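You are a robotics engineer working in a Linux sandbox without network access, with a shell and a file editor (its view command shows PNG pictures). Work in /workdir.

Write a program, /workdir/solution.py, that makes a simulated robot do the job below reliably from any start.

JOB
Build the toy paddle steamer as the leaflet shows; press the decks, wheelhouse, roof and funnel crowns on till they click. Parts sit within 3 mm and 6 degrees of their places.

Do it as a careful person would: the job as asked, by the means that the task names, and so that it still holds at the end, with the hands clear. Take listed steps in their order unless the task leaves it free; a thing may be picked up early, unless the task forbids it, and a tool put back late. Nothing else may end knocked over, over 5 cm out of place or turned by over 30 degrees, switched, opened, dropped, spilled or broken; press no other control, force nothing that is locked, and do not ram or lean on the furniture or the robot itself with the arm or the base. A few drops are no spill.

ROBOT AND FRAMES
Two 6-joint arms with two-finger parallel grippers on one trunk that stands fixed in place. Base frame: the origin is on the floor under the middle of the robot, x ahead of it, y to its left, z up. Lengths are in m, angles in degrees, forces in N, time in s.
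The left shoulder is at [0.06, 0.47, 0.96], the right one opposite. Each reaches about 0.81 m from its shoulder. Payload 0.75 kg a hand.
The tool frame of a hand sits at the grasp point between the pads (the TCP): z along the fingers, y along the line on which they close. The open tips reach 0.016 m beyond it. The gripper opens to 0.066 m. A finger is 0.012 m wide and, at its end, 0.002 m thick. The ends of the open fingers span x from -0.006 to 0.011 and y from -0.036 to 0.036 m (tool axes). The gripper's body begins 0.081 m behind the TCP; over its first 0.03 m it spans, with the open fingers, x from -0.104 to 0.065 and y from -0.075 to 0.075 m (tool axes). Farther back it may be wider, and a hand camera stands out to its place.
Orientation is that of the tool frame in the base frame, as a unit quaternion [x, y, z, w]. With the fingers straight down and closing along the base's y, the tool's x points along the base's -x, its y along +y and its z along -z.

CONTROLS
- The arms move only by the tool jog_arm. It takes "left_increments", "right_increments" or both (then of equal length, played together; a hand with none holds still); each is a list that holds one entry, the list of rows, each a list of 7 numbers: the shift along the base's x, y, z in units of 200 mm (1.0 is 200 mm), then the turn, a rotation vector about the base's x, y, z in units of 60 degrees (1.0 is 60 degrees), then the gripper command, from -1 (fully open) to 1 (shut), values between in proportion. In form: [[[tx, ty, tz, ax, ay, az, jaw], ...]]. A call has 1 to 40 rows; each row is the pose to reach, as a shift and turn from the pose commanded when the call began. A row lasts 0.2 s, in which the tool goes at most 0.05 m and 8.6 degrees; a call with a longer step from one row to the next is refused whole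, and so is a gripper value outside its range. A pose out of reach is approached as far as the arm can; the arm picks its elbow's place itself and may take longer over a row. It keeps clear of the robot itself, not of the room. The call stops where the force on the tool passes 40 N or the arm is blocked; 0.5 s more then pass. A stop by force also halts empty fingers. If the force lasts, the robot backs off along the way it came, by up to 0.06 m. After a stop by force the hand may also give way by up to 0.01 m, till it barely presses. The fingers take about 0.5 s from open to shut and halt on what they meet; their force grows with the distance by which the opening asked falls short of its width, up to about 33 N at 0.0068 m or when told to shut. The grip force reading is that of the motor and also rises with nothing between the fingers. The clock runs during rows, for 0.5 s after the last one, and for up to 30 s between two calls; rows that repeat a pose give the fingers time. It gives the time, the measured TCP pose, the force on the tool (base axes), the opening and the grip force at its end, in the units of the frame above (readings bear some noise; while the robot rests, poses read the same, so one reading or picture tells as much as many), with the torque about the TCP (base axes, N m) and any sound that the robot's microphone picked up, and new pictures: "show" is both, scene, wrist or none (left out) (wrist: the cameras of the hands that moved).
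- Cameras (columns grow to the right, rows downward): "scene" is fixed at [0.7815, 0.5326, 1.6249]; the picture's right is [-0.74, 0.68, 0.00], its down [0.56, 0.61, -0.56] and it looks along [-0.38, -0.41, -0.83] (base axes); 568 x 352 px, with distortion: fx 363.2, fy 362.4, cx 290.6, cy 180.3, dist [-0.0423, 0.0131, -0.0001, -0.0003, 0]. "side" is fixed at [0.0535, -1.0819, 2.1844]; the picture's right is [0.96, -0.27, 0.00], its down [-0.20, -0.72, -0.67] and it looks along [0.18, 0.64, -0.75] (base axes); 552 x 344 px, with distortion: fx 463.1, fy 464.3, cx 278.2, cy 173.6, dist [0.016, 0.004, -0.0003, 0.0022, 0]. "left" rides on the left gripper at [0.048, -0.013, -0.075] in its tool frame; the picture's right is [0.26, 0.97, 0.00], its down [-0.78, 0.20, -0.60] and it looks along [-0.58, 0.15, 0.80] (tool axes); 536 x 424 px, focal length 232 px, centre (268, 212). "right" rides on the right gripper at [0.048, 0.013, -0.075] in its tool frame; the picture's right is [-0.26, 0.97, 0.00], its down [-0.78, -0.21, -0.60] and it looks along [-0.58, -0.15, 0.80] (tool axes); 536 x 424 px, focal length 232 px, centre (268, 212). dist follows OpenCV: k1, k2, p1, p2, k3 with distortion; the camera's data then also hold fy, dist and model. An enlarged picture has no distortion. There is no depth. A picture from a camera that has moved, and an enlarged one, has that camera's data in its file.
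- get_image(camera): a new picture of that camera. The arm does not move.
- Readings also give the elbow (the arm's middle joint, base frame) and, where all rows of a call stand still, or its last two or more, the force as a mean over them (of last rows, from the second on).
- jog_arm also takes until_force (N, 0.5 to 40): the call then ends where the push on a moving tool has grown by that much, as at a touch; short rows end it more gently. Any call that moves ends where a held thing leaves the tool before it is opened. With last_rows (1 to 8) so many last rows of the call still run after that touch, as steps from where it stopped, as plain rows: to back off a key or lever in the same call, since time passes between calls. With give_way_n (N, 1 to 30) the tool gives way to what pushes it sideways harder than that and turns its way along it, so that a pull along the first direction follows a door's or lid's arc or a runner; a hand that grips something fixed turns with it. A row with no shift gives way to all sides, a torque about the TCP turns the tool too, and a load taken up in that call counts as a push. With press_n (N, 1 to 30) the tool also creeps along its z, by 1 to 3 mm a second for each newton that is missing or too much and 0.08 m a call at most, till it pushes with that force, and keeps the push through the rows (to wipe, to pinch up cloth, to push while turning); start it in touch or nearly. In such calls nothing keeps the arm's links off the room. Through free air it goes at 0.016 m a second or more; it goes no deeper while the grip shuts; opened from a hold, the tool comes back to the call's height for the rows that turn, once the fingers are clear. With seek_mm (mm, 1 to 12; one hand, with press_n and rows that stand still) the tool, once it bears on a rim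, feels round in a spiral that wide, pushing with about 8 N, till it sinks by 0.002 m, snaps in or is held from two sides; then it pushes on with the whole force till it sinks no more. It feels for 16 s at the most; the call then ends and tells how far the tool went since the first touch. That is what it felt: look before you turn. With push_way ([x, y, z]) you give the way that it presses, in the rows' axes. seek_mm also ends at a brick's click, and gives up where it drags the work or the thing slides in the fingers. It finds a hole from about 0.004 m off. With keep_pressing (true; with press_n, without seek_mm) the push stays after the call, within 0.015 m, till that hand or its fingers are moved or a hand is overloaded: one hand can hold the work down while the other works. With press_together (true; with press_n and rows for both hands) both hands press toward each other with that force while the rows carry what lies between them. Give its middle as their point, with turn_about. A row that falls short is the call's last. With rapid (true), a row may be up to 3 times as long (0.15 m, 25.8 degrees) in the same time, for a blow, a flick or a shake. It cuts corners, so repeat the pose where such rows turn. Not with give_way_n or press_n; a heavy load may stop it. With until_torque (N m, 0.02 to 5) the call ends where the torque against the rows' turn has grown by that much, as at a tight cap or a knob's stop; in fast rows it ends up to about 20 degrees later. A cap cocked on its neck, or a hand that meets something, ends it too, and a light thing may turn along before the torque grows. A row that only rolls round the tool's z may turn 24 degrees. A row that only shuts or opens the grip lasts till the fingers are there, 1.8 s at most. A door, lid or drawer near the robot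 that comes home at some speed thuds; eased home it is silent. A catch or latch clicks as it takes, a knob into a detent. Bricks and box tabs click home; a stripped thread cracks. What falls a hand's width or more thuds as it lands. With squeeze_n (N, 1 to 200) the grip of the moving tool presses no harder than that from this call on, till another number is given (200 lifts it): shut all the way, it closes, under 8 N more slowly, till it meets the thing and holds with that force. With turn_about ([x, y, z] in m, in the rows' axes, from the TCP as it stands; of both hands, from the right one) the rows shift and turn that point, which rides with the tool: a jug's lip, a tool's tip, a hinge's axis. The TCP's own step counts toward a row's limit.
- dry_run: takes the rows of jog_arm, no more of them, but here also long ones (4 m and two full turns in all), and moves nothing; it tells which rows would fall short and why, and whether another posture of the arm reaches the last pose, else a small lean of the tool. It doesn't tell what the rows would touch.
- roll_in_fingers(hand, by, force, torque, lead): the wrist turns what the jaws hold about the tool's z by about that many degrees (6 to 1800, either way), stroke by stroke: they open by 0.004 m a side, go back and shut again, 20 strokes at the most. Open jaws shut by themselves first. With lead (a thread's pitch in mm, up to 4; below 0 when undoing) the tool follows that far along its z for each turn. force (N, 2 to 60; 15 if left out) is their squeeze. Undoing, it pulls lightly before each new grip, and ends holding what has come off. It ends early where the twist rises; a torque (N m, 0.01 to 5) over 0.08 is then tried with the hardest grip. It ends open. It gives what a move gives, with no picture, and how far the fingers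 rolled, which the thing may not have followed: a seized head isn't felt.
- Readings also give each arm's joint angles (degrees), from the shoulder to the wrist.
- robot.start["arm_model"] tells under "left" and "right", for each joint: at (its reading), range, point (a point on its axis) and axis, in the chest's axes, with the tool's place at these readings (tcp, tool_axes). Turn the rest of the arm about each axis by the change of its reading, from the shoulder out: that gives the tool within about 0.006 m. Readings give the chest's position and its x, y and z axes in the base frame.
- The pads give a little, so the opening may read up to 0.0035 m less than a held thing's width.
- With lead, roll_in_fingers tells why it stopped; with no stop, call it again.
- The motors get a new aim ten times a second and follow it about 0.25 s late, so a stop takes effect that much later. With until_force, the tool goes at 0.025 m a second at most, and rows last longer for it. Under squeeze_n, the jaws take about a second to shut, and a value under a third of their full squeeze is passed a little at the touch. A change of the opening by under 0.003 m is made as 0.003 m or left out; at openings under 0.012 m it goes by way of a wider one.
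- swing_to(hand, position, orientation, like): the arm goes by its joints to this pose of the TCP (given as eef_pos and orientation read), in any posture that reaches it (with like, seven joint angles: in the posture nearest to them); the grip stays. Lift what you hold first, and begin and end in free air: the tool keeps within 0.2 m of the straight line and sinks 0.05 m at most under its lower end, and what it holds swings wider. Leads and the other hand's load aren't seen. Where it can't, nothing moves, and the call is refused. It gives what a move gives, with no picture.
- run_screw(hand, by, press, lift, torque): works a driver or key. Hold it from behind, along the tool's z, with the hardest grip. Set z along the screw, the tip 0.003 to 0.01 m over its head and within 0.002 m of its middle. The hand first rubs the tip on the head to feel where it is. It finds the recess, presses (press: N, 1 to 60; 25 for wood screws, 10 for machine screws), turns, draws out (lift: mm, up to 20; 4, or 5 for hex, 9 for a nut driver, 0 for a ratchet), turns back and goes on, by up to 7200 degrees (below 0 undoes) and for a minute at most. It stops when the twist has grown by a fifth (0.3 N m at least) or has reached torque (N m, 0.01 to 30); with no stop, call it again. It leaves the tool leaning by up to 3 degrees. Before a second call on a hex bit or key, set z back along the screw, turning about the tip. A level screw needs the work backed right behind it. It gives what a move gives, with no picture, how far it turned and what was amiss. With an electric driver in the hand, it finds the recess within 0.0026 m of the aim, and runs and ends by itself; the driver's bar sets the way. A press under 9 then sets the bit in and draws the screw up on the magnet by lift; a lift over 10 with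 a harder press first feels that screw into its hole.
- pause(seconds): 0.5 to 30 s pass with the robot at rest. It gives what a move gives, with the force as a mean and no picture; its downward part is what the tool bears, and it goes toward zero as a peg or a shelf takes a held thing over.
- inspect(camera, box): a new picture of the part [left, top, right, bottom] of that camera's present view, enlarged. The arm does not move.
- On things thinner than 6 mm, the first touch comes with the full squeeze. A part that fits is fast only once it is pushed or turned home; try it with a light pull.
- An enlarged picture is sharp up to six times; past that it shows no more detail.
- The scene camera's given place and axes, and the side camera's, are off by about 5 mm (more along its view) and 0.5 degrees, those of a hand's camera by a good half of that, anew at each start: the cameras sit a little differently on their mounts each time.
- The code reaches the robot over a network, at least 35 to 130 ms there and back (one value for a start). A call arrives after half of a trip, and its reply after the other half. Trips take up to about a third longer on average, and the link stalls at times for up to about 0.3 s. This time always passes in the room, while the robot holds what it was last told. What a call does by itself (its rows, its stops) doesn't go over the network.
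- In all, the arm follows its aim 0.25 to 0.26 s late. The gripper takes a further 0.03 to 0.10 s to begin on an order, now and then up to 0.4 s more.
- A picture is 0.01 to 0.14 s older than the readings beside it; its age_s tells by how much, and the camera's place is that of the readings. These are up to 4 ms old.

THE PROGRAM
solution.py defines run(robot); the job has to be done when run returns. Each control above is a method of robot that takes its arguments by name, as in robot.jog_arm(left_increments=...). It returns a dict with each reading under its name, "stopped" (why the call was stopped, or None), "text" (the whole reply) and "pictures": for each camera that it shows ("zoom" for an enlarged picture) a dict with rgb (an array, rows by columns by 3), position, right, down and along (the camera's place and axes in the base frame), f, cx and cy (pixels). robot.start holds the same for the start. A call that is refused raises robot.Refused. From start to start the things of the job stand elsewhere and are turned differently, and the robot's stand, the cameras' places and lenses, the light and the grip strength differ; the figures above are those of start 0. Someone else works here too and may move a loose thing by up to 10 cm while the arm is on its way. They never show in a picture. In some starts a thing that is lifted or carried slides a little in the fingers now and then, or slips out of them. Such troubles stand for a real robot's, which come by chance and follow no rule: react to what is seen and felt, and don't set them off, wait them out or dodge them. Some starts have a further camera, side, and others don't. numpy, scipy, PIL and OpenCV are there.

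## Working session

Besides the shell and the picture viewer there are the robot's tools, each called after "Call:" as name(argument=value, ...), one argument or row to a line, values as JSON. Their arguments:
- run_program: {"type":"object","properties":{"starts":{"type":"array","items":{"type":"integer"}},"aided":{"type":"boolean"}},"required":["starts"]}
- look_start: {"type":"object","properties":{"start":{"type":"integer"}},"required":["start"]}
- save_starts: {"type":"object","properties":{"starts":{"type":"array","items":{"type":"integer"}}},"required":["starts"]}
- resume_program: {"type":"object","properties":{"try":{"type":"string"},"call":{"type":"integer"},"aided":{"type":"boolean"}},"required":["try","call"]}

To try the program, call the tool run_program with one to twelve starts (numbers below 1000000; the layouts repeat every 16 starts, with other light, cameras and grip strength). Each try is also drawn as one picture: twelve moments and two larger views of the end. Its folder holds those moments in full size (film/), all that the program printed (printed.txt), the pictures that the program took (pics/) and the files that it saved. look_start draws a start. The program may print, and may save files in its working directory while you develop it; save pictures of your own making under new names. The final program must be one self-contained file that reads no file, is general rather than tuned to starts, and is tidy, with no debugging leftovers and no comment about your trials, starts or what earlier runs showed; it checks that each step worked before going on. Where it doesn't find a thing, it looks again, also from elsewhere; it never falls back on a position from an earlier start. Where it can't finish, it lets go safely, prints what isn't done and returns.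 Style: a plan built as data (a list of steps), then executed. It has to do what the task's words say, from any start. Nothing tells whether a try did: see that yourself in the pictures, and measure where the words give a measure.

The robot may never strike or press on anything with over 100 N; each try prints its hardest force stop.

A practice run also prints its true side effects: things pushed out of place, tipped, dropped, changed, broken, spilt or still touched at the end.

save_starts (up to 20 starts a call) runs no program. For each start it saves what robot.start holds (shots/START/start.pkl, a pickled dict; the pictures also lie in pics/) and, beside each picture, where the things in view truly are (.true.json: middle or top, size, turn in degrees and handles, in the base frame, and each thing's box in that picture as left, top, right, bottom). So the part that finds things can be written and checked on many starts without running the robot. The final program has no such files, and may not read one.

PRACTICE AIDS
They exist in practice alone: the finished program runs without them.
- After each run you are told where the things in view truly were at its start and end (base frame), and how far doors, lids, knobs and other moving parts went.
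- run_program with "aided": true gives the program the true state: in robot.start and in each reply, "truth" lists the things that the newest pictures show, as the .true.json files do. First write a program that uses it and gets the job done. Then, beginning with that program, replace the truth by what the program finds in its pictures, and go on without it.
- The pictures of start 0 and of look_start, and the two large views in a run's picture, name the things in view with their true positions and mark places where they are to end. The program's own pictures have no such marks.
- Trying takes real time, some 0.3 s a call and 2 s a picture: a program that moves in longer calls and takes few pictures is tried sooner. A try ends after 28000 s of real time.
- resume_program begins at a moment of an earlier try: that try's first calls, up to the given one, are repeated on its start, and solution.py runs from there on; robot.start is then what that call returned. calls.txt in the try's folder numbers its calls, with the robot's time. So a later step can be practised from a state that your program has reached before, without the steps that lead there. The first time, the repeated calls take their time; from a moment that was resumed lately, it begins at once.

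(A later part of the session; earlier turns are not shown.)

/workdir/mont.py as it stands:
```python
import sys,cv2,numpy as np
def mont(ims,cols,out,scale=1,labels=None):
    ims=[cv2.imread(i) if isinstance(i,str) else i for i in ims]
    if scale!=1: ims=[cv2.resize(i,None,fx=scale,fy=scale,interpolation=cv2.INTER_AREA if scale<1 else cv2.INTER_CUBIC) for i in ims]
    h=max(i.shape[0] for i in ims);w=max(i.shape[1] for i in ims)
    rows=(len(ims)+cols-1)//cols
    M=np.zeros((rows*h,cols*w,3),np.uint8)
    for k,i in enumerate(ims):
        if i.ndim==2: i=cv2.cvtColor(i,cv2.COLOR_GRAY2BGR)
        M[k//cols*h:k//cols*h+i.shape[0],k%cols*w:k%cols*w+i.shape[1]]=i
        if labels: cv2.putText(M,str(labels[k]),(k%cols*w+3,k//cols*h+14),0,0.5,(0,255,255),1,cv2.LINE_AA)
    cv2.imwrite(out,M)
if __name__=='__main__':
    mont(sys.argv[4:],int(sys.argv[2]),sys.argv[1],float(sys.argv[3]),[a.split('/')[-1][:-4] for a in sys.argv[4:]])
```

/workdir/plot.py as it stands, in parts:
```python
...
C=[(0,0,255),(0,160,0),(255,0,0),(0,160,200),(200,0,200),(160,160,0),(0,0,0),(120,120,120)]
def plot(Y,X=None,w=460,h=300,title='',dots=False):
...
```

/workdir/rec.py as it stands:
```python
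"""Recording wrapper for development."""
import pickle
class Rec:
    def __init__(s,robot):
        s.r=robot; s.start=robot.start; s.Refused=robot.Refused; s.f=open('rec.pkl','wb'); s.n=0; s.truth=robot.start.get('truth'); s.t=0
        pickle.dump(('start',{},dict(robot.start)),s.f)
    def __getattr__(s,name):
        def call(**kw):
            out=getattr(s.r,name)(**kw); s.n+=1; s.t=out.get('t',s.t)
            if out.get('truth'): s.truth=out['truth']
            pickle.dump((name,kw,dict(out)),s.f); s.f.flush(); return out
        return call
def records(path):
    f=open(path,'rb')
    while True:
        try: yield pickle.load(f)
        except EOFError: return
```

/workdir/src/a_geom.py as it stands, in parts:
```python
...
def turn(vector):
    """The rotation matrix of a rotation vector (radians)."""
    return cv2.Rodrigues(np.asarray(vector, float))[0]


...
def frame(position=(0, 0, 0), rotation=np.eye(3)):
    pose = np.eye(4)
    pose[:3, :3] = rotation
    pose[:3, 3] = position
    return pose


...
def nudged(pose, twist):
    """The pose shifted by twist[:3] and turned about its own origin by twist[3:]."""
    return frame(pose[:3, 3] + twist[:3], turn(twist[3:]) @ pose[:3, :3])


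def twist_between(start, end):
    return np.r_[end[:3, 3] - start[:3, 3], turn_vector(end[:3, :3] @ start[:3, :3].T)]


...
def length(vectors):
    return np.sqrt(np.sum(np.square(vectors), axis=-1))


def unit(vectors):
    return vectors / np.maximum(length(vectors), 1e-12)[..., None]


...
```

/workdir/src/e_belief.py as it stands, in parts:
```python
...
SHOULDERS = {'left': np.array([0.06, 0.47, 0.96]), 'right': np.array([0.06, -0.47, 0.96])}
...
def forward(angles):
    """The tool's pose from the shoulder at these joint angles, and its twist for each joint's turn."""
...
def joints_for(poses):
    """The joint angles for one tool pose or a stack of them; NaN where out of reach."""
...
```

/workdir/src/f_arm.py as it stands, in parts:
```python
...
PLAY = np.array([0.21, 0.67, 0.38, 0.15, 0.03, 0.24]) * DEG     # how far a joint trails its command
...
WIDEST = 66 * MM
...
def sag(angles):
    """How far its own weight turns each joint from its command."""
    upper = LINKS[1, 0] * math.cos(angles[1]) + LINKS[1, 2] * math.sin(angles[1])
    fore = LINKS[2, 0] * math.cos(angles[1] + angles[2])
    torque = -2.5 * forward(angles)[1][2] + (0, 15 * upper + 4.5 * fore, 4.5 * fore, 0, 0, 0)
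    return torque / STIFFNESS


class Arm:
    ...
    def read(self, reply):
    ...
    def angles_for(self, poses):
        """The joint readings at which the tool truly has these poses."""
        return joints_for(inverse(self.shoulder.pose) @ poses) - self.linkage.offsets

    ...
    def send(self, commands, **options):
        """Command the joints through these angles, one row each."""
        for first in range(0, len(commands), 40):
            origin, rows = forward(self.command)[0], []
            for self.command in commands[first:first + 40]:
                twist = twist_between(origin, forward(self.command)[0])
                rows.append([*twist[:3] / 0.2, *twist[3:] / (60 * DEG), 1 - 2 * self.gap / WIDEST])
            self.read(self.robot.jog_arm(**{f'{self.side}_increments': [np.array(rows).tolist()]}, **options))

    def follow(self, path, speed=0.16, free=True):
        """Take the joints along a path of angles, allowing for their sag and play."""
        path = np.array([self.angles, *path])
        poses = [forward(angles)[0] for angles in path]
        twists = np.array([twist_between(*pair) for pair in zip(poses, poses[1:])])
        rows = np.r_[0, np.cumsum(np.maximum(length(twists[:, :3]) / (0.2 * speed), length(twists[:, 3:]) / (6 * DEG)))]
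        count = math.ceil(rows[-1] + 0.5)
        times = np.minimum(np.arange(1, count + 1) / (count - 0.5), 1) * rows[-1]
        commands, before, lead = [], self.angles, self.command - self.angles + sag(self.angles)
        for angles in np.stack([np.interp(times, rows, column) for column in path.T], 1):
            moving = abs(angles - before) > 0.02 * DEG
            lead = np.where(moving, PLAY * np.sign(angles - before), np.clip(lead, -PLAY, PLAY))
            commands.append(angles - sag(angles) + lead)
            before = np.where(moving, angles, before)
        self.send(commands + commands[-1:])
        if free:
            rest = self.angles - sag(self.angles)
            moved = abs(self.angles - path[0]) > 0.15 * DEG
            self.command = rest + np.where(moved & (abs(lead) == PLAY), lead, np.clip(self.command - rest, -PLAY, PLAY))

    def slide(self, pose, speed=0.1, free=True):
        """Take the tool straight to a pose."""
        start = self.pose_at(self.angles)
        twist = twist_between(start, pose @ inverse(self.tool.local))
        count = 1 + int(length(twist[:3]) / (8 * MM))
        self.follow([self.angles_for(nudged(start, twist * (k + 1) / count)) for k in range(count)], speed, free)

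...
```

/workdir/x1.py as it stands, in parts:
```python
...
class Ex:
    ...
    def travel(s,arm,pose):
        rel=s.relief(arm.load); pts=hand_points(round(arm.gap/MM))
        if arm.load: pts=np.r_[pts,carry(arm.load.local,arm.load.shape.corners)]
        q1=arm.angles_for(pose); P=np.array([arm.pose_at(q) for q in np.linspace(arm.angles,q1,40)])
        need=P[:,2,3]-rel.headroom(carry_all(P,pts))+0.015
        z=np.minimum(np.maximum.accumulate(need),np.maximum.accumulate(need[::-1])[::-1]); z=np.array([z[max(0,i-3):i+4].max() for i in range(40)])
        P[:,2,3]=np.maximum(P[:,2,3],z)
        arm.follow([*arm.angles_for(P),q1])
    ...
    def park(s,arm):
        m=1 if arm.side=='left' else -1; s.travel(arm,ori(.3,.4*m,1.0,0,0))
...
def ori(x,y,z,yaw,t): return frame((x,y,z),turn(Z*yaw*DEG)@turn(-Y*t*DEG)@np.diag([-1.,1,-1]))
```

```bash
cd /workdir && cat plot.py && cat > t8.py <<'EOF'
from x1 import *
from rec import records
def track(run,h='left'):
    R=list(records(run+'/rec.pkl')); m=-1 if h=='left' else 1
    def rd(r): return frame(np.array(r[h+'_eef_pos'])-SHOULDERS[h],Rotation.from_quat(r[h+'_orientation']).as_matrix())
    def jq(r): q=r[h+'_joint angles']; return np.radians([m*q[0],q[1],q[3]-90,m*q[4],q[5],m*q[6]])
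    T=rd(R[0][2]); a=joints_for(T); C=forward(a-sag(a))[0]; C[:3,:3]=np.diag([-1.,1,-1]); D=[]
    for i,(n,kw,r) in enumerate(R):
        if n=='jog_arm' and h+'_increments' in kw:
            P=[nudged(C,np.r_[w[:3]*.2,w[3:6]*60*DEG]) for w in np.array(kw[h+'_increments'][0])]; C=P[-1]; q=joints_for(rd(r))
            D.append(dict(i=i,c=joints_for(np.array(P)),q=q,jq=jq(r),w=np.r_[r.get(h+'_mean force',r[h+'_contact_force']),r[h+'_moment']],t=r['t']))
    return D
if __name__=='__main__':
    D=track(sys.argv[1])
    for a,b in list(zip(D,D[1:]))[int(sys.argv[2]):int(sys.argv[3])]:
        tau=forward(b['q'])[1].T@b['w']
        print(b['i'],len(b['c']),'%.1f'%(b['t']-a['t']),'dc',(b['c'][-1]-a['c'][-1])[:5]/DEG,'dq',(b['q']-a['q'])[:5]/DEG,'lead',(b['c'][-1]-b['q']+sag(b['q']))/DEG,'tau',(tau)[:3])
EOF
python t8.py runs/020_start7 62 100
```

```text
import numpy as np,cv2
C=[(0,0,255),(0,160,0),(255,0,0),(0,160,200),(200,0,200),(160,160,0),(0,0,0),(120,120,120)]
def plot(Y,X=None,w=460,h=300,title='',dots=False):
    Y=np.asarray(Y,float); Y=Y.reshape(len(Y),-1); X=np.arange(len(Y)) if X is None else np.asarray(X,float)
    im=np.full((h,w,3),255,np.uint8); lo,hi=np.nanmin(Y),np.nanmax(Y)+1e-9
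    px=40+(X-X.min())/(np.ptp(X)+1e-9)*(w-50)
    for v in np.linspace(lo,hi,5):
        y=int(h-20-(v-lo)/(hi-lo)*(h-40)); cv2.line(im,(40,y),(w-10,y),(220,220,220)); cv2.putText(im,f'{v:.2f}',(0,y+4),0,0.35,(0,0,0))
    for k in range(Y.shape[1]):
        p=np.c_[px,h-20-(Y[:,k]-lo)/(hi-lo)*(h-40)]; p=p[np.isfinite(p[:,1])].astype(np.int32)
        if dots: [cv2.circle(im,tuple(map(int,a)),2,C[k%8],-1) for a in p]
        else: cv2.polylines(im,[p],False,C[k%8],1,cv2.LINE_AA)
    cv2.putText(im,f'{title}  x {X.min():.2f}..{X.max():.2f}',(45,12),0,0.4,(0,0,0)); return im
65 2 1.0 dc [-0.44  0.06  0.73 -0.26 -1.41] dq [-0.01  0.58 -0.15  0.06 -0.96] lead [-0.11  0.49 -0.09 -0.32  0.2  -0.13] tau [-0.48 -0.    0.75]
66 2 1.0 dc [-0.17 -0.88 -0.02  0.26  0.82] dq [ 0.04 -0.27 -0.81 -0.21  1.11] lead [-0.32 -0.12  0.7   0.14 -0.09 -0.33] tau [-0.13 -0.57 -0.15]
67 1 0.7 dc [-0.05 -1.55  1.61  0.13 -1.51] dq [-0.04 -0.45  1.62  0.26 -1.72] lead [-0.33 -1.23  0.69  0.01  0.12 -0.21] tau [ 0.2  -0.35 -1.57]
68 3 1.2 dc [-0.02  1.2  -0.89 -0.17  1.45] dq [-0.18 -0.1  -1.02  0.22  1.64] lead [-0.17  0.08  0.82 -0.38 -0.07 -0.31] tau [ 0.47 -0.78 -0.88]
69 3 1.2 dc [ 0.59  0.32  1.08 -0.66 -1.48] dq [ 0.09  0.08  1.37 -0.81 -1.48] lead [ 0.33  0.31  0.53 -0.23 -0.07 -0.33] tau [ 0.2  -0.61 -0.85]
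70 4 1.4 dc [ 0.15 -0.32 -0.87  0.69  1.12] dq [ 0.37 -0.29 -0.73  0.49  0.82] lead [ 0.1   0.28  0.39 -0.03  0.24 -0.69] tau [ 0.14 -0.1  -0.49]
71 3 1.1 dc [-0.72  0.51  0.43 -0.33 -0.8 ] dq [-0.36  0.1   0.75 -0.18 -1.19] lead [-0.26  0.69  0.07 -0.18  0.63 -0.14] tau [ 0.34 -0.37 -0.35]
72 6 1.8 dc [-0.06 -0.32 -0.51  0.48  1.34] dq [-0.03 -0.05 -0.05  0.41  1.42] lead [-0.28  0.42 -0.39 -0.11  0.54 -0.15] tau [ 0.26 -0.24 -0.76]
73 5 1.6 dc [ 0.51  0.75 -0.59 -0.56 -1.03] dq [-0.05  0.36 -0.36  0.01 -0.68] lead [ 0.28  0.81 -0.62 -0.69  0.2   0.54] tau [0.07 0.53 1.36]
74 3 1.1 dc [ 0.22 -0.08 -0.37 -0.04  1.05] dq [ 0.31  0.08 -0.94 -0.76  1.31] lead [ 0.18  0.65 -0.05  0.04 -0.06 -0.93] tau [-0.36  0.24  0.92]
75 2 1.0 dc [-0.59  0.19  1.03  0.5  -1.66] dq [ 0.05  0.3   0.43  0.39 -1.72] lead [-0.46  0.55  0.55  0.15  0.02 -0.91] tau [ 0.03 -0.27  0.2 ]
76 3 1.2 dc [-0.24 -0.96  0.34  0.08  1.04] dq [-0.2  -0.51  0.23  0.15  0.98] lead [-0.5   0.09  0.65  0.07  0.07 -0.43] tau [-0.24 -0.03 -0.42]
77 2 0.9 dc [-0.02  0.25  0.36 -0.35 -0.91] dq [-0.22 -0.06  0.18  0.02 -0.38] lead [-0.31  0.4   0.83 -0.31 -0.45  0.33] tau [-0.1  -0.57 -0.58]
78 2 1.0 dc [ 0.69 -0.27 -0.31  0.16  0.55] dq [ 0.22 -0.27  0.59 -0.34 -0.29] lead [ 0.17  0.39 -0.07  0.19  0.38 -0.33] tau [ 0.16 -0.27 -0.89]
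79 1 0.8 dc [-0.45  0.59 -1.19  0.26 -0.23] dq [-0.04  0.05 -0.2   0.46 -0.31] lead [-0.23  0.93 -1.06 -0.01  0.47 -0.46] tau [-0.29 -0.16  0.66]
80 3 1.1 dc [-0.13  0.31 -0.62 -0.18  1.47] dq [-0.11  0.33 -1.82 -0.01  1.87] lead [-0.25  0.92  0.14 -0.18  0.05 -0.34] tau [-0.04  0.07  0.47]
81 3 1.2 dc [ 0.55  0.21  1.61 -0.32 -1.79] dq [ 0.02  0.38  1.38 -0.31 -1.83] lead [ 0.28  0.76  0.36 -0.19  0.09 -0.71] tau [-0.2  -0.82 -0.75]
82 4 1.4 dc [ 0.07 -0.55 -0.64  0.39  1.27] dq [ 0.38 -0.25  0.34 -0.04  0.75] lead [-0.04  0.46 -0.62  0.24  0.6  -0.89] tau [-0.1  -0.15 -0.07]
83 3 1.1 dc [-0.69  0.12 -0.94  0.15 -0.71] dq [-0.37 -0.01 -0.92  0.71 -0.47] lead [-0.36  0.59 -0.64 -0.33  0.37 -0.22] tau [-0.02  0.23  1.1 ]
84 6 1.8 dc [ 0.59 -0.27  0.69 -0.63  0.99] dq [-0.02 -0.14 -0.46 -0.77  1.26] lead [ 0.25  0.46  0.51 -0.18  0.09 -0.15] tau [-0.13 -0.35 -0.26]
85 6 1.8 dc [ 0.11  0.36  1.26  0.21 -1.51] dq [ 0.01  0.27  0.99  0.32 -1.35] lead [ 0.35  0.55  0.78 -0.29 -0.06  0.56] tau [-0.09 -0.55 -0.5 ]
86 3 1.1 dc [-0.53 -0.52 -0.39 -0.04  0.99] dq [-0.03 -0.05 -0.59 -0.13  0.89] lead [-0.15  0.07  0.97 -0.21  0.04 -0.44] tau [-0.53 -0.64 -0.68]
87 2 1.0 dc [ 0.55  0.01  0.85  0.01 -1.05] dq [ 0.01  0.1   0.56 -0.06 -0.45] lead [ 0.39 -0.02  1.27 -0.14 -0.56 -0.49] tau [-0.02  0.22  0.31]
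88 3 1.2 dc [ 0.24  0.03 -0.44 -0.01  0.58] dq [ 0.56 -0.33  0.8  -0.25 -0.42] lead [ 0.07  0.34  0.02  0.11  0.43 -0.24] tau [-0.17 -0.82 -0.91]
89 2 0.9 dc [-0.86  0.26 -1.3   0.33 -0.17] dq [-0.3   0.03 -0.26  0.58 -0.19] lead [-0.49  0.56 -1.01 -0.14  0.45  0.03] tau [0.13 0.44 0.78]
90 2 1.0 dc [-0.19 -0.34 -0.04 -0.25  1.1 ] dq [-0.01 -0.48 -0.52 -0.48  0.78] lead [-0.67  0.69 -0.52  0.09  0.78 -0.55] tau [ 0.06 -1.02 -0.99]
91 2 1.0 dc [-0.13  0.66  0.32  0.23 -0.78] dq [-0.32  0.63  0.19  0.19 -0.23] lead [-0.49  0.72 -0.4   0.14  0.23 -0.53] tau [0.52 0.48 1.32]
92 3 1.3 dc [ 0.67 -0.41 -0.62 -0.01  0.62] dq [-0.01 -0.09 -1.62  0.13  0.98] lead [ 0.2   0.4   0.61 -0.01 -0.13 -0.32] tau [-0.14 -0.2  -0.27]
93 3 1.2 dc [ 0.2   0.48  1.7  -0.24 -1.51] dq [ 0.18  0.23  1.96 -0.12 -1.84] lead [ 0.22  0.65  0.34 -0.12  0.21 -0.23] tau [-0.04 -0.72 -0.53]
94 5 1.6 dc [ 0.11 -0.45 -1.15 -0.08  1.58] dq [ 0.06  0.04 -1.82  0.03  2.06] lead [ 0.27  0.15  1.01 -0.24 -0.28 -0.26] tau [ 0.15 -0.66 -0.89]
95 3 1.1 dc [-0.46 -0.98  1.56  0.01 -1.73] dq [ 0.02 -0.05  1.98 -0.28 -2.13] lead [-0.21 -0.78  0.59  0.05  0.12 -0.76] tau [ 0.6  -0.01 -1.46]
96 7 2.0 dc [-0.08  0.84 -1.2   0.27  1.6 ] dq [-0.   -0.58 -0.9   0.43  1.59] lead [-0.28  0.63  0.3  -0.11  0.13 -0.49] tau [ 0.25 -0.54 -0.76]
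97 5 1.6 dc [-0.05  0.48  0.5  -0.45 -1.19] dq [-0.09 -0.01  0.94  0.03 -1.46] lead [-0.25  1.13 -0.15 -0.6   0.4   0.55] tau [ 0.1  -0.66 -0.61]
98 3 1.3 dc [-0.07  0.65 -2.32  0.11  1.98] dq [ 0.03  0.83 -2.08 -0.45  1.8 ] lead [-0.35  0.96 -0.39 -0.03  0.57 -0.5 ] tau [-0.2  -0.15  0.27]
99 2 1.0 dc [ 0.   -1.67  1.66  0.27 -1.55] dq [ 0.   -0.01  1.34  0.12 -1.32] lead [-0.35 -0.7  -0.07  0.13  0.35 -0.6 ] tau [ 0.43 -0.21 -1.1 ]
100 3 1.2 dc [-0.01  0.55 -0.39  0.13  0.95] dq [-0.05 -0.56 -0.97  0.14  1.32] lead [-0.31  0.41  0.51  0.11 -0.02 -0.49] tau [ 0.01 -0.52 -0.65]
101 3 1.2 dc [ 0.43  0.23  1.28  0.02 -1.54] dq [-0.02 -0.02  1.03  0.24 -1.31] lead [ 0.14  0.66  0.75 -0.11 -0.25  0.22] tau [ 0.22 -0.9  -0.7 ]
102 2 0.9 dc [-0.02 -0.47  0.03  0.02  0.72] dq [ 0.06 -0.08  0.25 -0.07  0.33] lead [ 0.07  0.26  0.52 -0.01  0.13 -0.3 ] tau [-0.33 -0.09 -0.41]
```

```bash
cd /workdir && cat > t9.py <<'EOF'
from t8 import *
for run in sys.argv[1:]:
    D=track(run); N=len(D); grp=(np.arange(1,N))//61; ok=(np.arange(1,N)%61)!=0; strat=((np.arange(1,N)%61-1)//2)%6; fin=(np.arange(1,N)%61-1)%2
    Rz=np.zeros((N-1,6))
    for j in range(6):
        best=None
        for d in np.arange(0,1.1,.04)*DEG:
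            bs=np.arange(-1,1,.03)*DEG; E=[]
            for a,b in zip(D,D[1:]):
                if 's' not in b: b['s']=sag(b['q'])
                q=a['q'][j]+0*bs
                for c in b['c'][:,j]+b['s'][j]: q=np.clip(q,c+bs-d,c+bs+d)
                E.append(b['q'][j]-q)
            E=np.array(E); k=[np.argmin((E[(grp==g)&ok]**2).sum(0)) for g in range(4)]; r=E[np.arange(N-1),np.array(k)[grp]]; s=r[ok].std()
            if best is None or s<best[0]: best=(s,d,bs[k],r)
        print(j,'res %.2f play %.2f'%(best[0]/DEG,best[1]/DEG),best[2]/DEG); Rz[:,j]=best[3]
    T=[]
    for b,r in zip(D[1:],Rz): e=forward(b['q'])[1]@r; T.append(turn(-Z*b['q'][0])@e[:3]/MM)
    T=np.array(T)
    print('by pose',[T[(grp==g)&ok].std(0) for g in range(4)]); print('by strat',*[T[(strat==g)&ok].std(0) for g in range(6)]); print(np.corrcoef(Rz[ok].T))
EOF
python t9.py runs/020_start7 runs/020_start8
```

```text
0 res 0.12 play 0.32 [ 0.02  0.05  0.02 -0.01]
1 res 0.20 play 1.04 [0.44 0.35 0.26 0.86]
2 res 0.36 play 0.64 [0.41 0.35 0.38 0.11]
3 res 0.14 play 0.08 [0.14 0.17 0.08 0.11]
4 res 0.26 play 0.20 [-0.31 -0.37 -0.4  -0.07]
5 res 0.24 play 0.36 [0.08 0.02 0.23 0.17]
by pose [array([1.01, 0.65, 1.36]), array([1.19, 0.97, 2.34]), array([1.27, 0.7 , 2.46]), array([0.72, 0.84, 0.94])]
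by strat [1.13 0.97 1.54] [1.09 0.77 2.11] [0.9  0.61 1.4 ] [1.05 0.87 1.78] [1.08 0.79 2.28] [1.1  0.67 1.82]
[[ 1.   -0.06  0.16 -0.44 -0.09  0.57]
 [-0.06  1.   -0.49  0.04  0.37 -0.1 ]
 [ 0.16 -0.49  1.   -0.23 -0.77  0.22]
 [-0.44  0.04 -0.23  1.    0.2  -0.63]
 [-0.09  0.37 -0.77  0.2   1.   -0.19]
 [ 0.57 -0.1   0.22 -0.63 -0.19  1.  ]]
0 res 0.09 play 0.28 [ 0.02  0.02  0.02 -0.04]
1 res 0.16 play 1.04 [0.59 0.32 0.44 0.95]
2 res 0.28 play 0.40 [0.26 0.38 0.08 0.2 ]
3 res 0.15 play 0.08 [-0.01 -0.1  -0.13  0.02]
4 res 0.24 play 0.52 [-0.94 -1.   -0.7  -0.97]
5 res 0.21 play 0.32 [0.26 0.38 0.47 0.29]
by pose [array([0.75, 0.71, 0.85]), array([0.82, 0.69, 1.73]), array([0.84, 0.67, 2.03]), array([0.8 , 0.65, 0.75])]
by strat [0.67 0.74 1.43] [0.99 0.85 1.72] [0.86 0.61 1.19] [0.71 0.53 1.54] [0.78 0.72 1.18] [0.74 0.53 1.51]
[[ 1.    0.1  -0.05 -0.36 -0.02  0.42]
 [ 0.1   1.   -0.49 -0.01  0.35  0.06]
 [-0.05 -0.49  1.   -0.03 -0.78  0.03]
 [-0.36 -0.01 -0.03  1.   -0.   -0.53]
 [-0.02  0.35 -0.78 -0.    1.   -0.03]
 [ 0.42  0.06  0.03 -0.53 -0.03  1.  ]]
```

```bash
cd /workdir && cat > solution.py <<'EOF'
import sys; sys.path.insert(0,'/workdir')
from x1 import *
from plot import plot
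from mont import mont
def run(robot):
    e=Ex(robot); e.park(e.R); a=e.L; ims=[]
    for T in (ori(.46,.0,.86,-45,22),ori(.40,.2,.86,0,0)):
        rad=unit(T[:2,3]-SHOULDERS['left'][:2])
        for nm,step,rows,kw in (('2x1',2,1,{}),('.4x1',.4,1,{}),('.4x5',.4,5,{}),('2x1 give',2,1,dict(give_way_n=30)),('.4x1 give',.4,1,dict(give_way_n=30)),('2x1 until',2,1,dict(until_force=30))):
            e.travel(a,at(z=75)@T); a.slide(at(z=45)@T,.05); p0=a.reading; out=[]
            for i in range(20):
                a.read(e.r.jog_arm(left_increments=[[[0,0,-step*(k+1)/200,0,0,0,-1] for k in range(rows)]],**kw)); d=twist_between(p0,a.reading)/U
                out.append([d[:2]@rad,d[:2]@[-rad[1],rad[0]],d[2]+step*rows*(i+1),3*d[3:5]@[-rad[1],rad[0]]])
            a.command=joints_for(at(z=-20*step*rows)@forward(a.command)[0]); ims.append(plot(out,title=nm,w=400,h=260))
    mont(ims,3,'/workdir/v/a.png')
EOF
```

```text
(no output)
```

Call:
run_program(
  starts=[7],
  aided=true,
)

```text
start 7: the program crashed; ended at 94 s after 90 calls; force stops 0; side effects: none; picture: runs/021_start7/film.png
truly, at the start (base frame, m): boat hull middle [0.467, 0.041, 0.758], turned -91.0 degrees; ballast bar middle [0.54, 0.149, 0.741], turned 88.0 degrees; clockwork motor middle [0.31, 0.111, 0.744], turned -151.0 degrees; paddle wheel middle [0.37, -0.023, 0.758], turned -74.0 degrees; deck pillar middle [0.421, 0.4, 0.754], turned -17.0 degrees; deck pillar middle [0.395, 0.156, 0.754], turned -79.0 degrees; deck pillar middle [0.256, 0.369, 0.754], turned 18.0 degrees; deck pillar middle [0.554, 0.069, 0.754], turned 136.0 degrees; boat funnel middle [0.364, 0.045, 0.756], turned 171.0 degrees; boat funnel middle [0.555, 0.006, 0.756], turned 166.0 degrees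; boat saloon middle [0.442, 0.327, 0.747], turned -88.0 degrees; boat mast middle [0.372, 0.383, 0.785], turned -90.0 degrees; boat flag middle [0.294, 0.368, 0.743], turned 72.0 degrees; life ring middle [0.373, 0.253, 0.763], turned -90.0 degrees; main deck middle [0.514, 0.385, 0.743], turned 98.0 degrees; funnel crown middle [0.553, -0.429, 0.741], turned -112.0 degrees
truly, at the end (base frame, m): boat hull middle [0.467, 0.041, 0.758], turned -91.0 degrees; ballast bar middle [0.54, 0.149, 0.741], turned 88.0 degrees; clockwork motor middle [0.31, 0.111, 0.744], turned -151.0 degrees; paddle wheel middle [0.37, -0.023, 0.758], turned -74.0 degrees; deck pillar middle [0.421, 0.4, 0.754], turned -17.0 degrees; deck pillar middle [0.395, 0.156, 0.754], turned -79.0 degrees; deck pillar middle [0.256, 0.369, 0.754], turned 18.0 degrees; deck pillar middle [0.554, 0.069, 0.754], turned 136.0 degrees; boat funnel middle [0.364, 0.045, 0.756], turned 171.0 degrees; boat funnel middle [0.555, 0.006, 0.756], turned 166.0 degrees; boat saloon middle [0.442, 0.327, 0.747], turned -88.0 degrees; boat mast middle [0.372, 0.383, 0.785], turned -90.0 degrees; boat flag middle [0.294, 0.368, 0.743], turned 72.0 degrees; life ring middle [0.373, 0.253, 0.763], turned -90.0 degrees; main deck middle [0.514, 0.385, 0.743], turned 98.0 degrees; funnel crown middle [0.553, -0.429, 0.741], turned -112.0 degrees
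Traceback (most recent call last):
  File "solution.py", line 10, in run
    e.travel(a,at(z=75)@T); a.slide(at(z=45)@T,.05); p0=a.reading; out=[]
    ~~~~~~~~^^^^^^^^^^^^^^
  File "/workdir/x1.py", line 37, in travel
    arm.follow([*arm.angles_for(P),q1])
    ~~~~~~~~~~^^^^^^^^^^^^^^^^^^^^^^^^^
  File "/workdir/src/f_arm.py", line 89, in follow
    self.send(commands + commands[-1:])
    ~~~~~~~~~^^^^^^^^^^^^^^^^^^^^^^^^^^
  File "/workdir/src/f_arm.py", line 73, in send
    self.read(self.robot.jog_arm(**{f'{self.side}_increments': [np.array(rows).tolist()]}, **options))
              ~~~~~~~~~~~~~~~~~~^^^^^^^^^^^^^^^^^^^^^^^^^^^^^^^^^^^^^^^^^^^^^^^^^^^^^^^^^^^^^^^^^^^^^
  File "/workdir/rec.py", line 9, in call
    out=getattr(s.r,name)(**kw); s.n+=1; s.t=out.get('t',s.t)
Refused: row 1 steps farther than a row can; nothing moved
```

View /workdir/v/a.png

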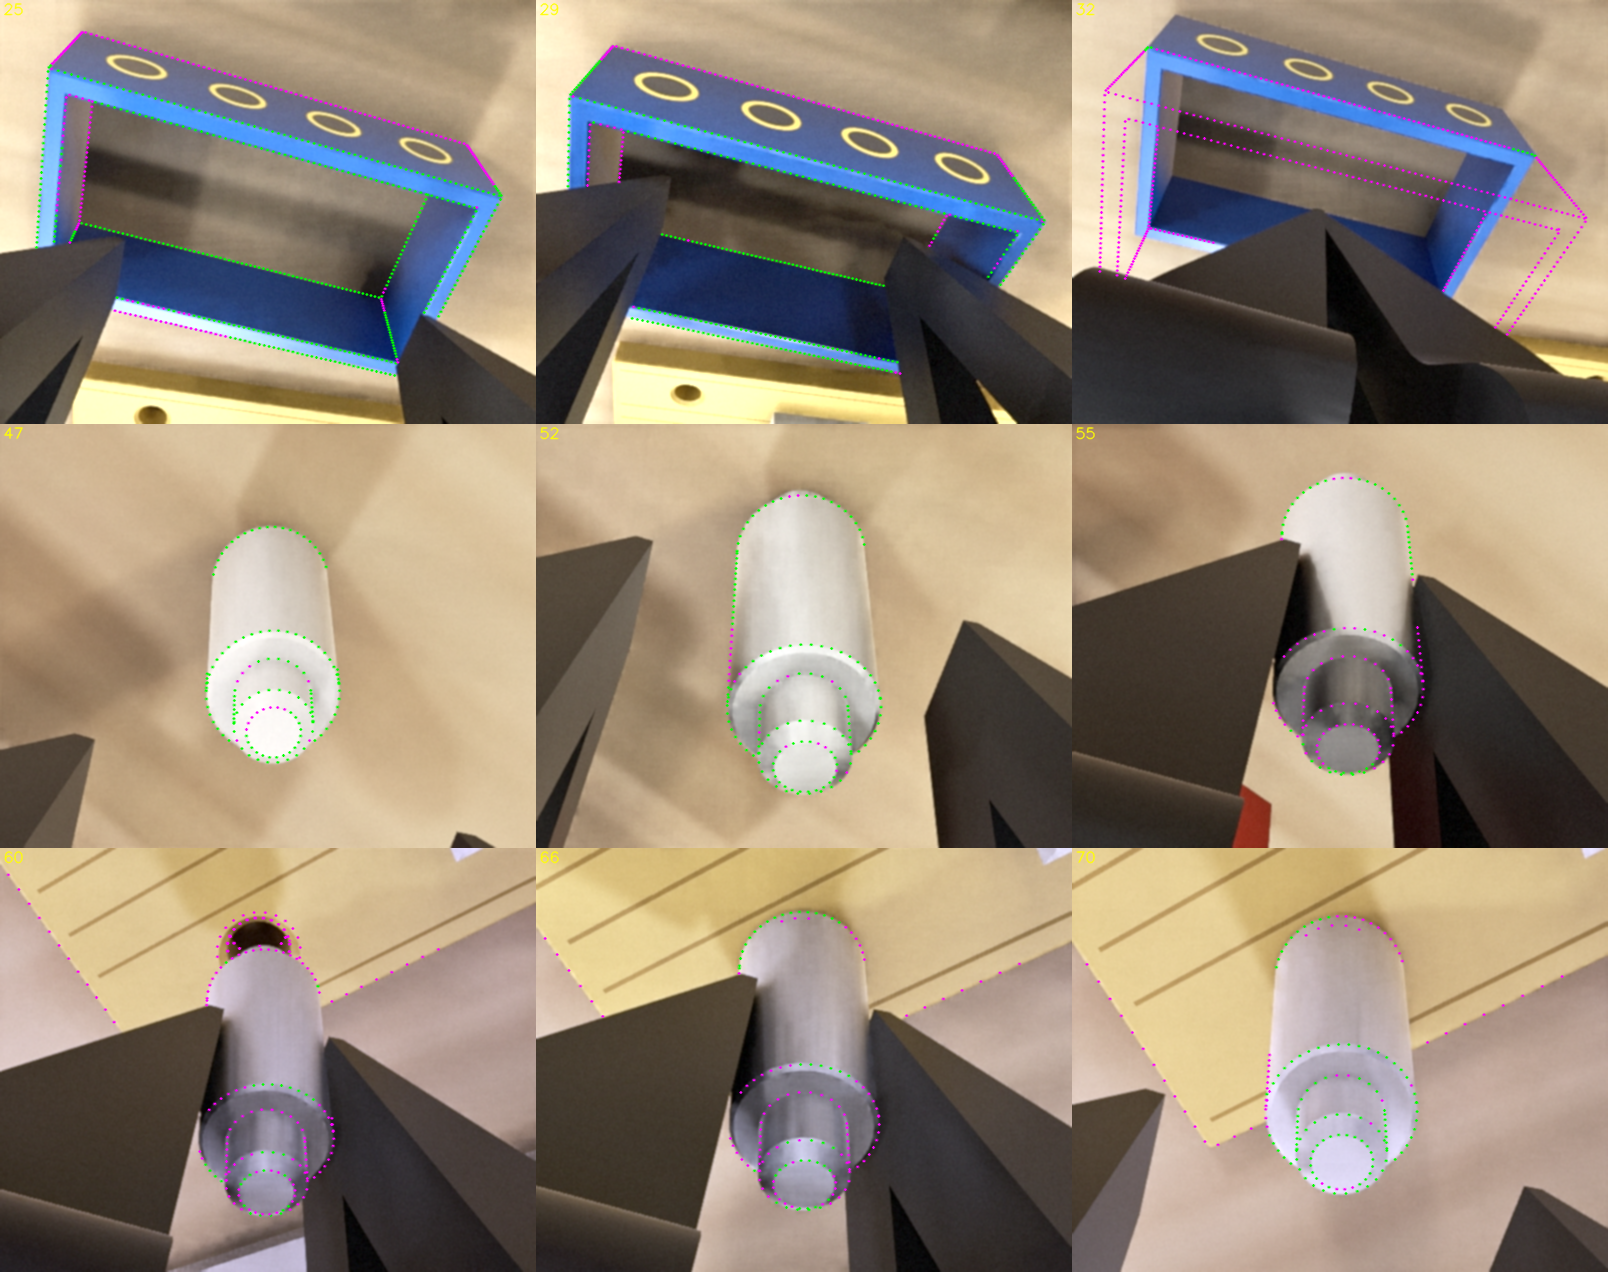

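```bash
cd /workdir && python - <<'EOF'
s=open('/workdir/src/f_arm.py').read()
i=s.index("        for first in range(0, len(commands), 40):"); j=s.index("    def follow(")
s=s[:i]+'''        steps = []
        for before, after in zip([self.command] + commands, commands):
            twist = twist_between(forward(before)[0], forward(after)[0])
            count = 1 + int(max(length(twist[:3]) / (46 * MM), length(twist[3:]) / (8 * DEG)))
            steps += list(np.linspace(before, after, count + 1)[1:])
        for first in range(0, len(steps), 40):
            origin, rows = forward(self.command)[0], []
            for self.command in steps[first:first + 40]:
                twist = twist_between(origin, forward(self.command)[0])
                rows.append([*twist[:3] / 0.2, *twist[3:] / (60 * DEG), 1 - 2 * self.gap / WIDEST])
            self.read(self.robot.jog_arm(**{f'{self.side}_increments': [np.array(rows).tolist()]}, **options))

'''+s[j:]
open('/workdir/src/f_arm.py','w').write(s)
EOF
```

```text
(no output)
```

Call:
run_program(
  starts=[7],
  aided=true,
)

```text
start 7: the program ran to its end; ended at 258 s after 265 calls; force stops 0; side effects: none; picture: runs/022_start7/film.png
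truly, at the start (base frame, m): boat hull middle [0.467, 0.041, 0.758], turned -91.0 degrees; ballast bar middle [0.54, 0.149, 0.741], turned 88.0 degrees; clockwork motor middle [0.31, 0.111, 0.744], turned -151.0 degrees; paddle wheel middle [0.37, -0.023, 0.758], turned -74.0 degrees; deck pillar middle [0.421, 0.4, 0.754], turned -17.0 degrees; deck pillar middle [0.395, 0.156, 0.754], turned -79.0 degrees; deck pillar middle [0.256, 0.369, 0.754], turned 18.0 degrees; deck pillar middle [0.554, 0.069, 0.754], turned 136.0 degrees; boat funnel middle [0.364, 0.045, 0.756], turned 171.0 degrees; boat funnel middle [0.555, 0.006, 0.756], turned 166.0 degrees; boat saloon middle [0.442, 0.327, 0.747], turned -88.0 degrees; boat mast middle [0.372, 0.383, 0.785], turned -90.0 degrees; boat flag middle [0.294, 0.368, 0.743], turned 72.0 degrees; life ring middle [0.373, 0.253, 0.763], turned -90.0 degrees; main deck middle [0.514, 0.385, 0.743], turned 98.0 degrees; funnel crown middle [0.553, -0.429, 0.741], turned -112.0 degrees
truly, at the end (base frame, m): boat hull middle [0.467, 0.041, 0.758], turned -91.0 degrees; ballast bar middle [0.54, 0.149, 0.741], turned 88.0 degrees; clockwork motor middle [0.31, 0.111, 0.744], turned -151.0 degrees; paddle wheel middle [0.37, -0.023, 0.758], turned -74.0 degrees; deck pillar middle [0.421, 0.4, 0.754], turned -17.0 degrees; deck pillar middle [0.395, 0.156, 0.754], turned -79.0 degrees; deck pillar middle [0.256, 0.369, 0.754], turned 18.0 degrees; deck pillar middle [0.554, 0.069, 0.754], turned 136.0 degrees; boat funnel middle [0.364, 0.045, 0.756], turned 171.0 degrees; boat funnel middle [0.555, 0.006, 0.756], turned 166.0 degrees; boat saloon middle [0.442, 0.327, 0.747], turned -88.0 degrees; boat mast middle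 [0.372, 0.383, 0.785], turned -90.0 degrees; boat flag middle [0.294, 0.368, 0.743], turned 72.0 degrees; life ring middle [0.373, 0.253, 0.763], turned -90.0 degrees; main deck middle [0.514, 0.385, 0.743], turned 98.0 degrees; funnel crown middle [0.553, -0.429, 0.741], turned -112.0 degrees
```

View /workdir/v/a.png

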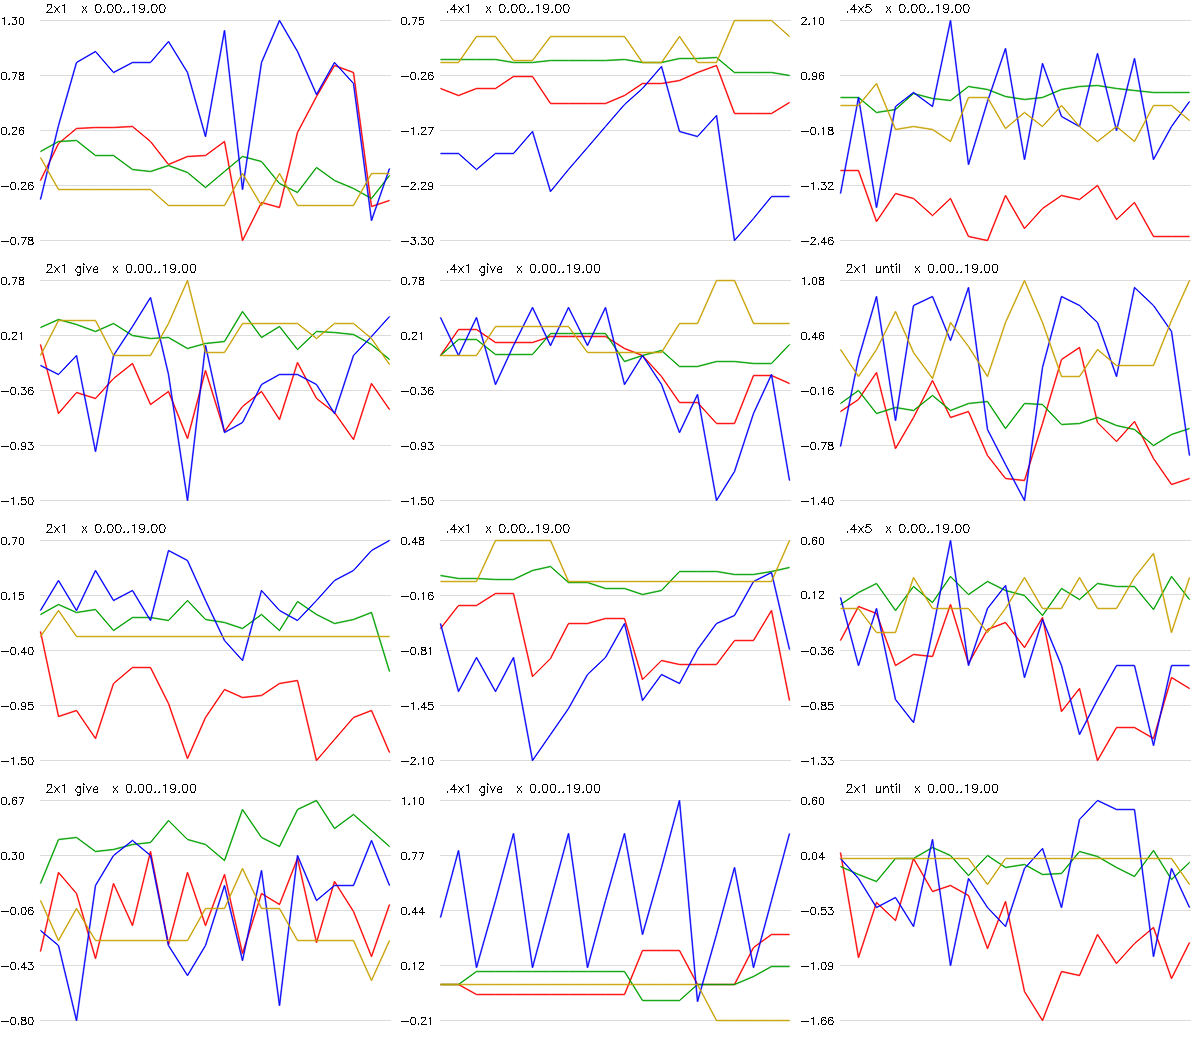

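```bash
cd /workdir && cat > solution.py <<'EOF'
import sys; sys.path.insert(0,'/workdir')
from x1 import *
import f_arm
def run(robot):
    e=Ex(robot); e.park(e.R); a=e.L; rng=np.random.default_rng(1); send=a.send; E=np.eye(6)[5]*DEG; P0=PLAY.copy()
    S={'hold':lambda c:c,'nohold':lambda c:c[:-1],'roll':lambda c:c[:-2]+[c[-1]+2*E,c[-1]],'rollafter':lambda c:c[:-1]+[c[-1]+2*E,c[-1]],'slow':lambda c:list(np.linspace(a.command,c[0],3)[1:])+list(np.linspace(c[0],c[-1],3)[1:]),'roll1':lambda c:c[:-2]+[c[-1]+1.3*E,c[-1]]}
    out={k:[] for k in S}
    for T in (ori(.42,.2,.88,-10,10),ori(.46,.0,.88,-45,22),ori(.46,.05,.88,-90,15),ori(.33,.3,.88,40,0)):
        a.send=send; e.travel(a,T); rad=unit(T[:2,3]-SHOULDERS['left'][:2])
        for i in range(5):
            for k,f in S.items():
                a.send=lambda c,**kw:send(f(c),give_way_n=30)
                H=at(*rng.normal(0,1.,2),8)@T; a.follow([a.angles_for(at(z=20)@H),a.angles_for(H)],.06); n=e.r.n; q0=a.angles; l0=a.command-a.angles+sag(a.angles)
                a.slide(T,.08); d=twist_between(T,a.tool.pose)/U; out[k].append(np.r_[d[:2]@rad,d[:2]@[-rad[1],rad[0]],d[2],d[5],(a.angles-a.angles_for(T))/DEG,(a.angles_for(T)-q0)/DEG,l0/DEG])
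    for k,v in out.items(): print(k,'mean',np.mean(v,0)[:4],'sd',np.std(v,0)[:10])
    pickle.dump(out,open('out.pkl','wb')); print(a.reply['text'])
EOF
```

```text
(no output)
```

Call:
run_program(
  starts=[7],
  aided=true,
)

```text
start 7: the program ran to its end; ended at 357 s after 245 calls; force stops 0; side effects: none; picture: runs/023_start7/film.png
truly, at the start (base frame, m): boat hull middle [0.467, 0.041, 0.758], turned -91.0 degrees; ballast bar middle [0.54, 0.149, 0.741], turned 88.0 degrees; clockwork motor middle [0.31, 0.111, 0.744], turned -151.0 degrees; paddle wheel middle [0.37, -0.023, 0.758], turned -74.0 degrees; deck pillar middle [0.421, 0.4, 0.754], turned -17.0 degrees; deck pillar middle [0.395, 0.156, 0.754], turned -79.0 degrees; deck pillar middle [0.256, 0.369, 0.754], turned 18.0 degrees; deck pillar middle [0.554, 0.069, 0.754], turned 136.0 degrees; boat funnel middle [0.364, 0.045, 0.756], turned 171.0 degrees; boat funnel middle [0.555, 0.006, 0.756], turned 166.0 degrees; boat saloon middle [0.442, 0.327, 0.747], turned -88.0 degrees; boat mast middle [0.372, 0.383, 0.785], turned -90.0 degrees; boat flag middle [0.294, 0.368, 0.743], turned 72.0 degrees; life ring middle [0.373, 0.253, 0.763], turned -90.0 degrees; main deck middle [0.514, 0.385, 0.743], turned 98.0 degrees; funnel crown middle [0.553, -0.429, 0.741], turned -112.0 degrees
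truly, at the end (base frame, m): boat hull middle [0.467, 0.041, 0.758], turned -91.0 degrees; ballast bar middle [0.54, 0.149, 0.741], turned 88.0 degrees; clockwork motor middle [0.31, 0.111, 0.744], turned -151.0 degrees; paddle wheel middle [0.37, -0.023, 0.758], turned -74.0 degrees; deck pillar middle [0.421, 0.4, 0.754], turned -17.0 degrees; deck pillar middle [0.395, 0.156, 0.754], turned -79.0 degrees; deck pillar middle [0.256, 0.369, 0.754], turned 18.0 degrees; boat funnel middle [0.364, 0.045, 0.756], turned 171.0 degrees; boat funnel middle [0.555, 0.006, 0.756], turned 166.0 degrees; boat saloon middle [0.442, 0.327, 0.747], turned -88.0 degrees; boat mast middle [0.372, 0.383, 0.785], turned -90.0 degrees; boat flag middle [0.294, 0.368, 0.743], turned 72.0 degrees; life ring middle [0.373, 0.253, 0.763], turned -90.0 degrees; main deck middle [0.514, 0.385, 0.743], turned 98.0 degrees; funnel crown middle [0.553, -0.429, 0.741], turned -112.0 degrees; funnel crown middle [0.356, -0.297, 0.741], turned -151.0 degrees
hold mean [-0.2  -0.16 -0.34  0.03] sd [0.64 0.81 1.15 0.16 0.11 0.15 0.18 0.18 0.21 0.17]
nohold mean [-0.06 -0.04 -0.4  -0.02] sd [0.64 0.95 1.04 0.22 0.12 0.15 0.27 0.14 0.25 0.22]
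roll mean [-0.41 -0.28 -0.95  0.03] sd [0.81 0.7  0.94 0.53 0.09 0.18 0.31 0.2  0.22 0.52]
rollafter mean [ 0.07 -0.3   0.28 -0.03] sd [0.68 0.86 1.03 0.46 0.07 0.12 0.15 0.2  0.21 0.47]
slow mean [0.27 0.17 0.86 0.08] sd [0.96 0.75 1.49 0.26 0.08 0.14 0.26 0.17 0.25 0.23]
roll1 mean [-0.41  0.29 -0.41  0.21] sd [0.67 0.72 0.95 0.36 0.11 0.12 0.13 0.29 0.24 0.37]
t: 357.3
left_eef_pos: [0.3299, 0.3, 0.8797]
left_orientation: [-0.342, 0.94, 0.003, 0.001]
left_contact_force: [0.3, -0.4, -0.1]
left_moment: [-0.01, 0.02, -0.02]
left_opening: 0.066
left_grasp_force: 0.1
left_joint angles: [32.4, 3.4, 0.0, 122.6, -0.3, 54.3, 72.5]
left_elbow: [0.1248, 0.429, 1.256]
right_eef_pos: [0.3008, -0.4006, 0.9978]
right_orientation: [-0.001, 1.0, -0.004, -0.001]
right_contact_force: [1.5, 1.5, 0.2]
right_moment: [-0.01, 0.03, -0.04]
right_opening: 0.066
right_grasp_force: 0.1
right_joint angles: [16.4, -19.0, 0.0, 121.5, -0.3, 77.7, 16.3]
right_elbow: [0.0199, -0.4819, 1.2627]
left joints allow a turn about the tool's z of: [240.0, -100.0]
chest position: [0.0001, 0.0002, 0.9601]
chest axes: [[1.0, 0.0, 0.0], [0.0, 1.0, 0.0], [0.0, 0.0, 1.0]]
```

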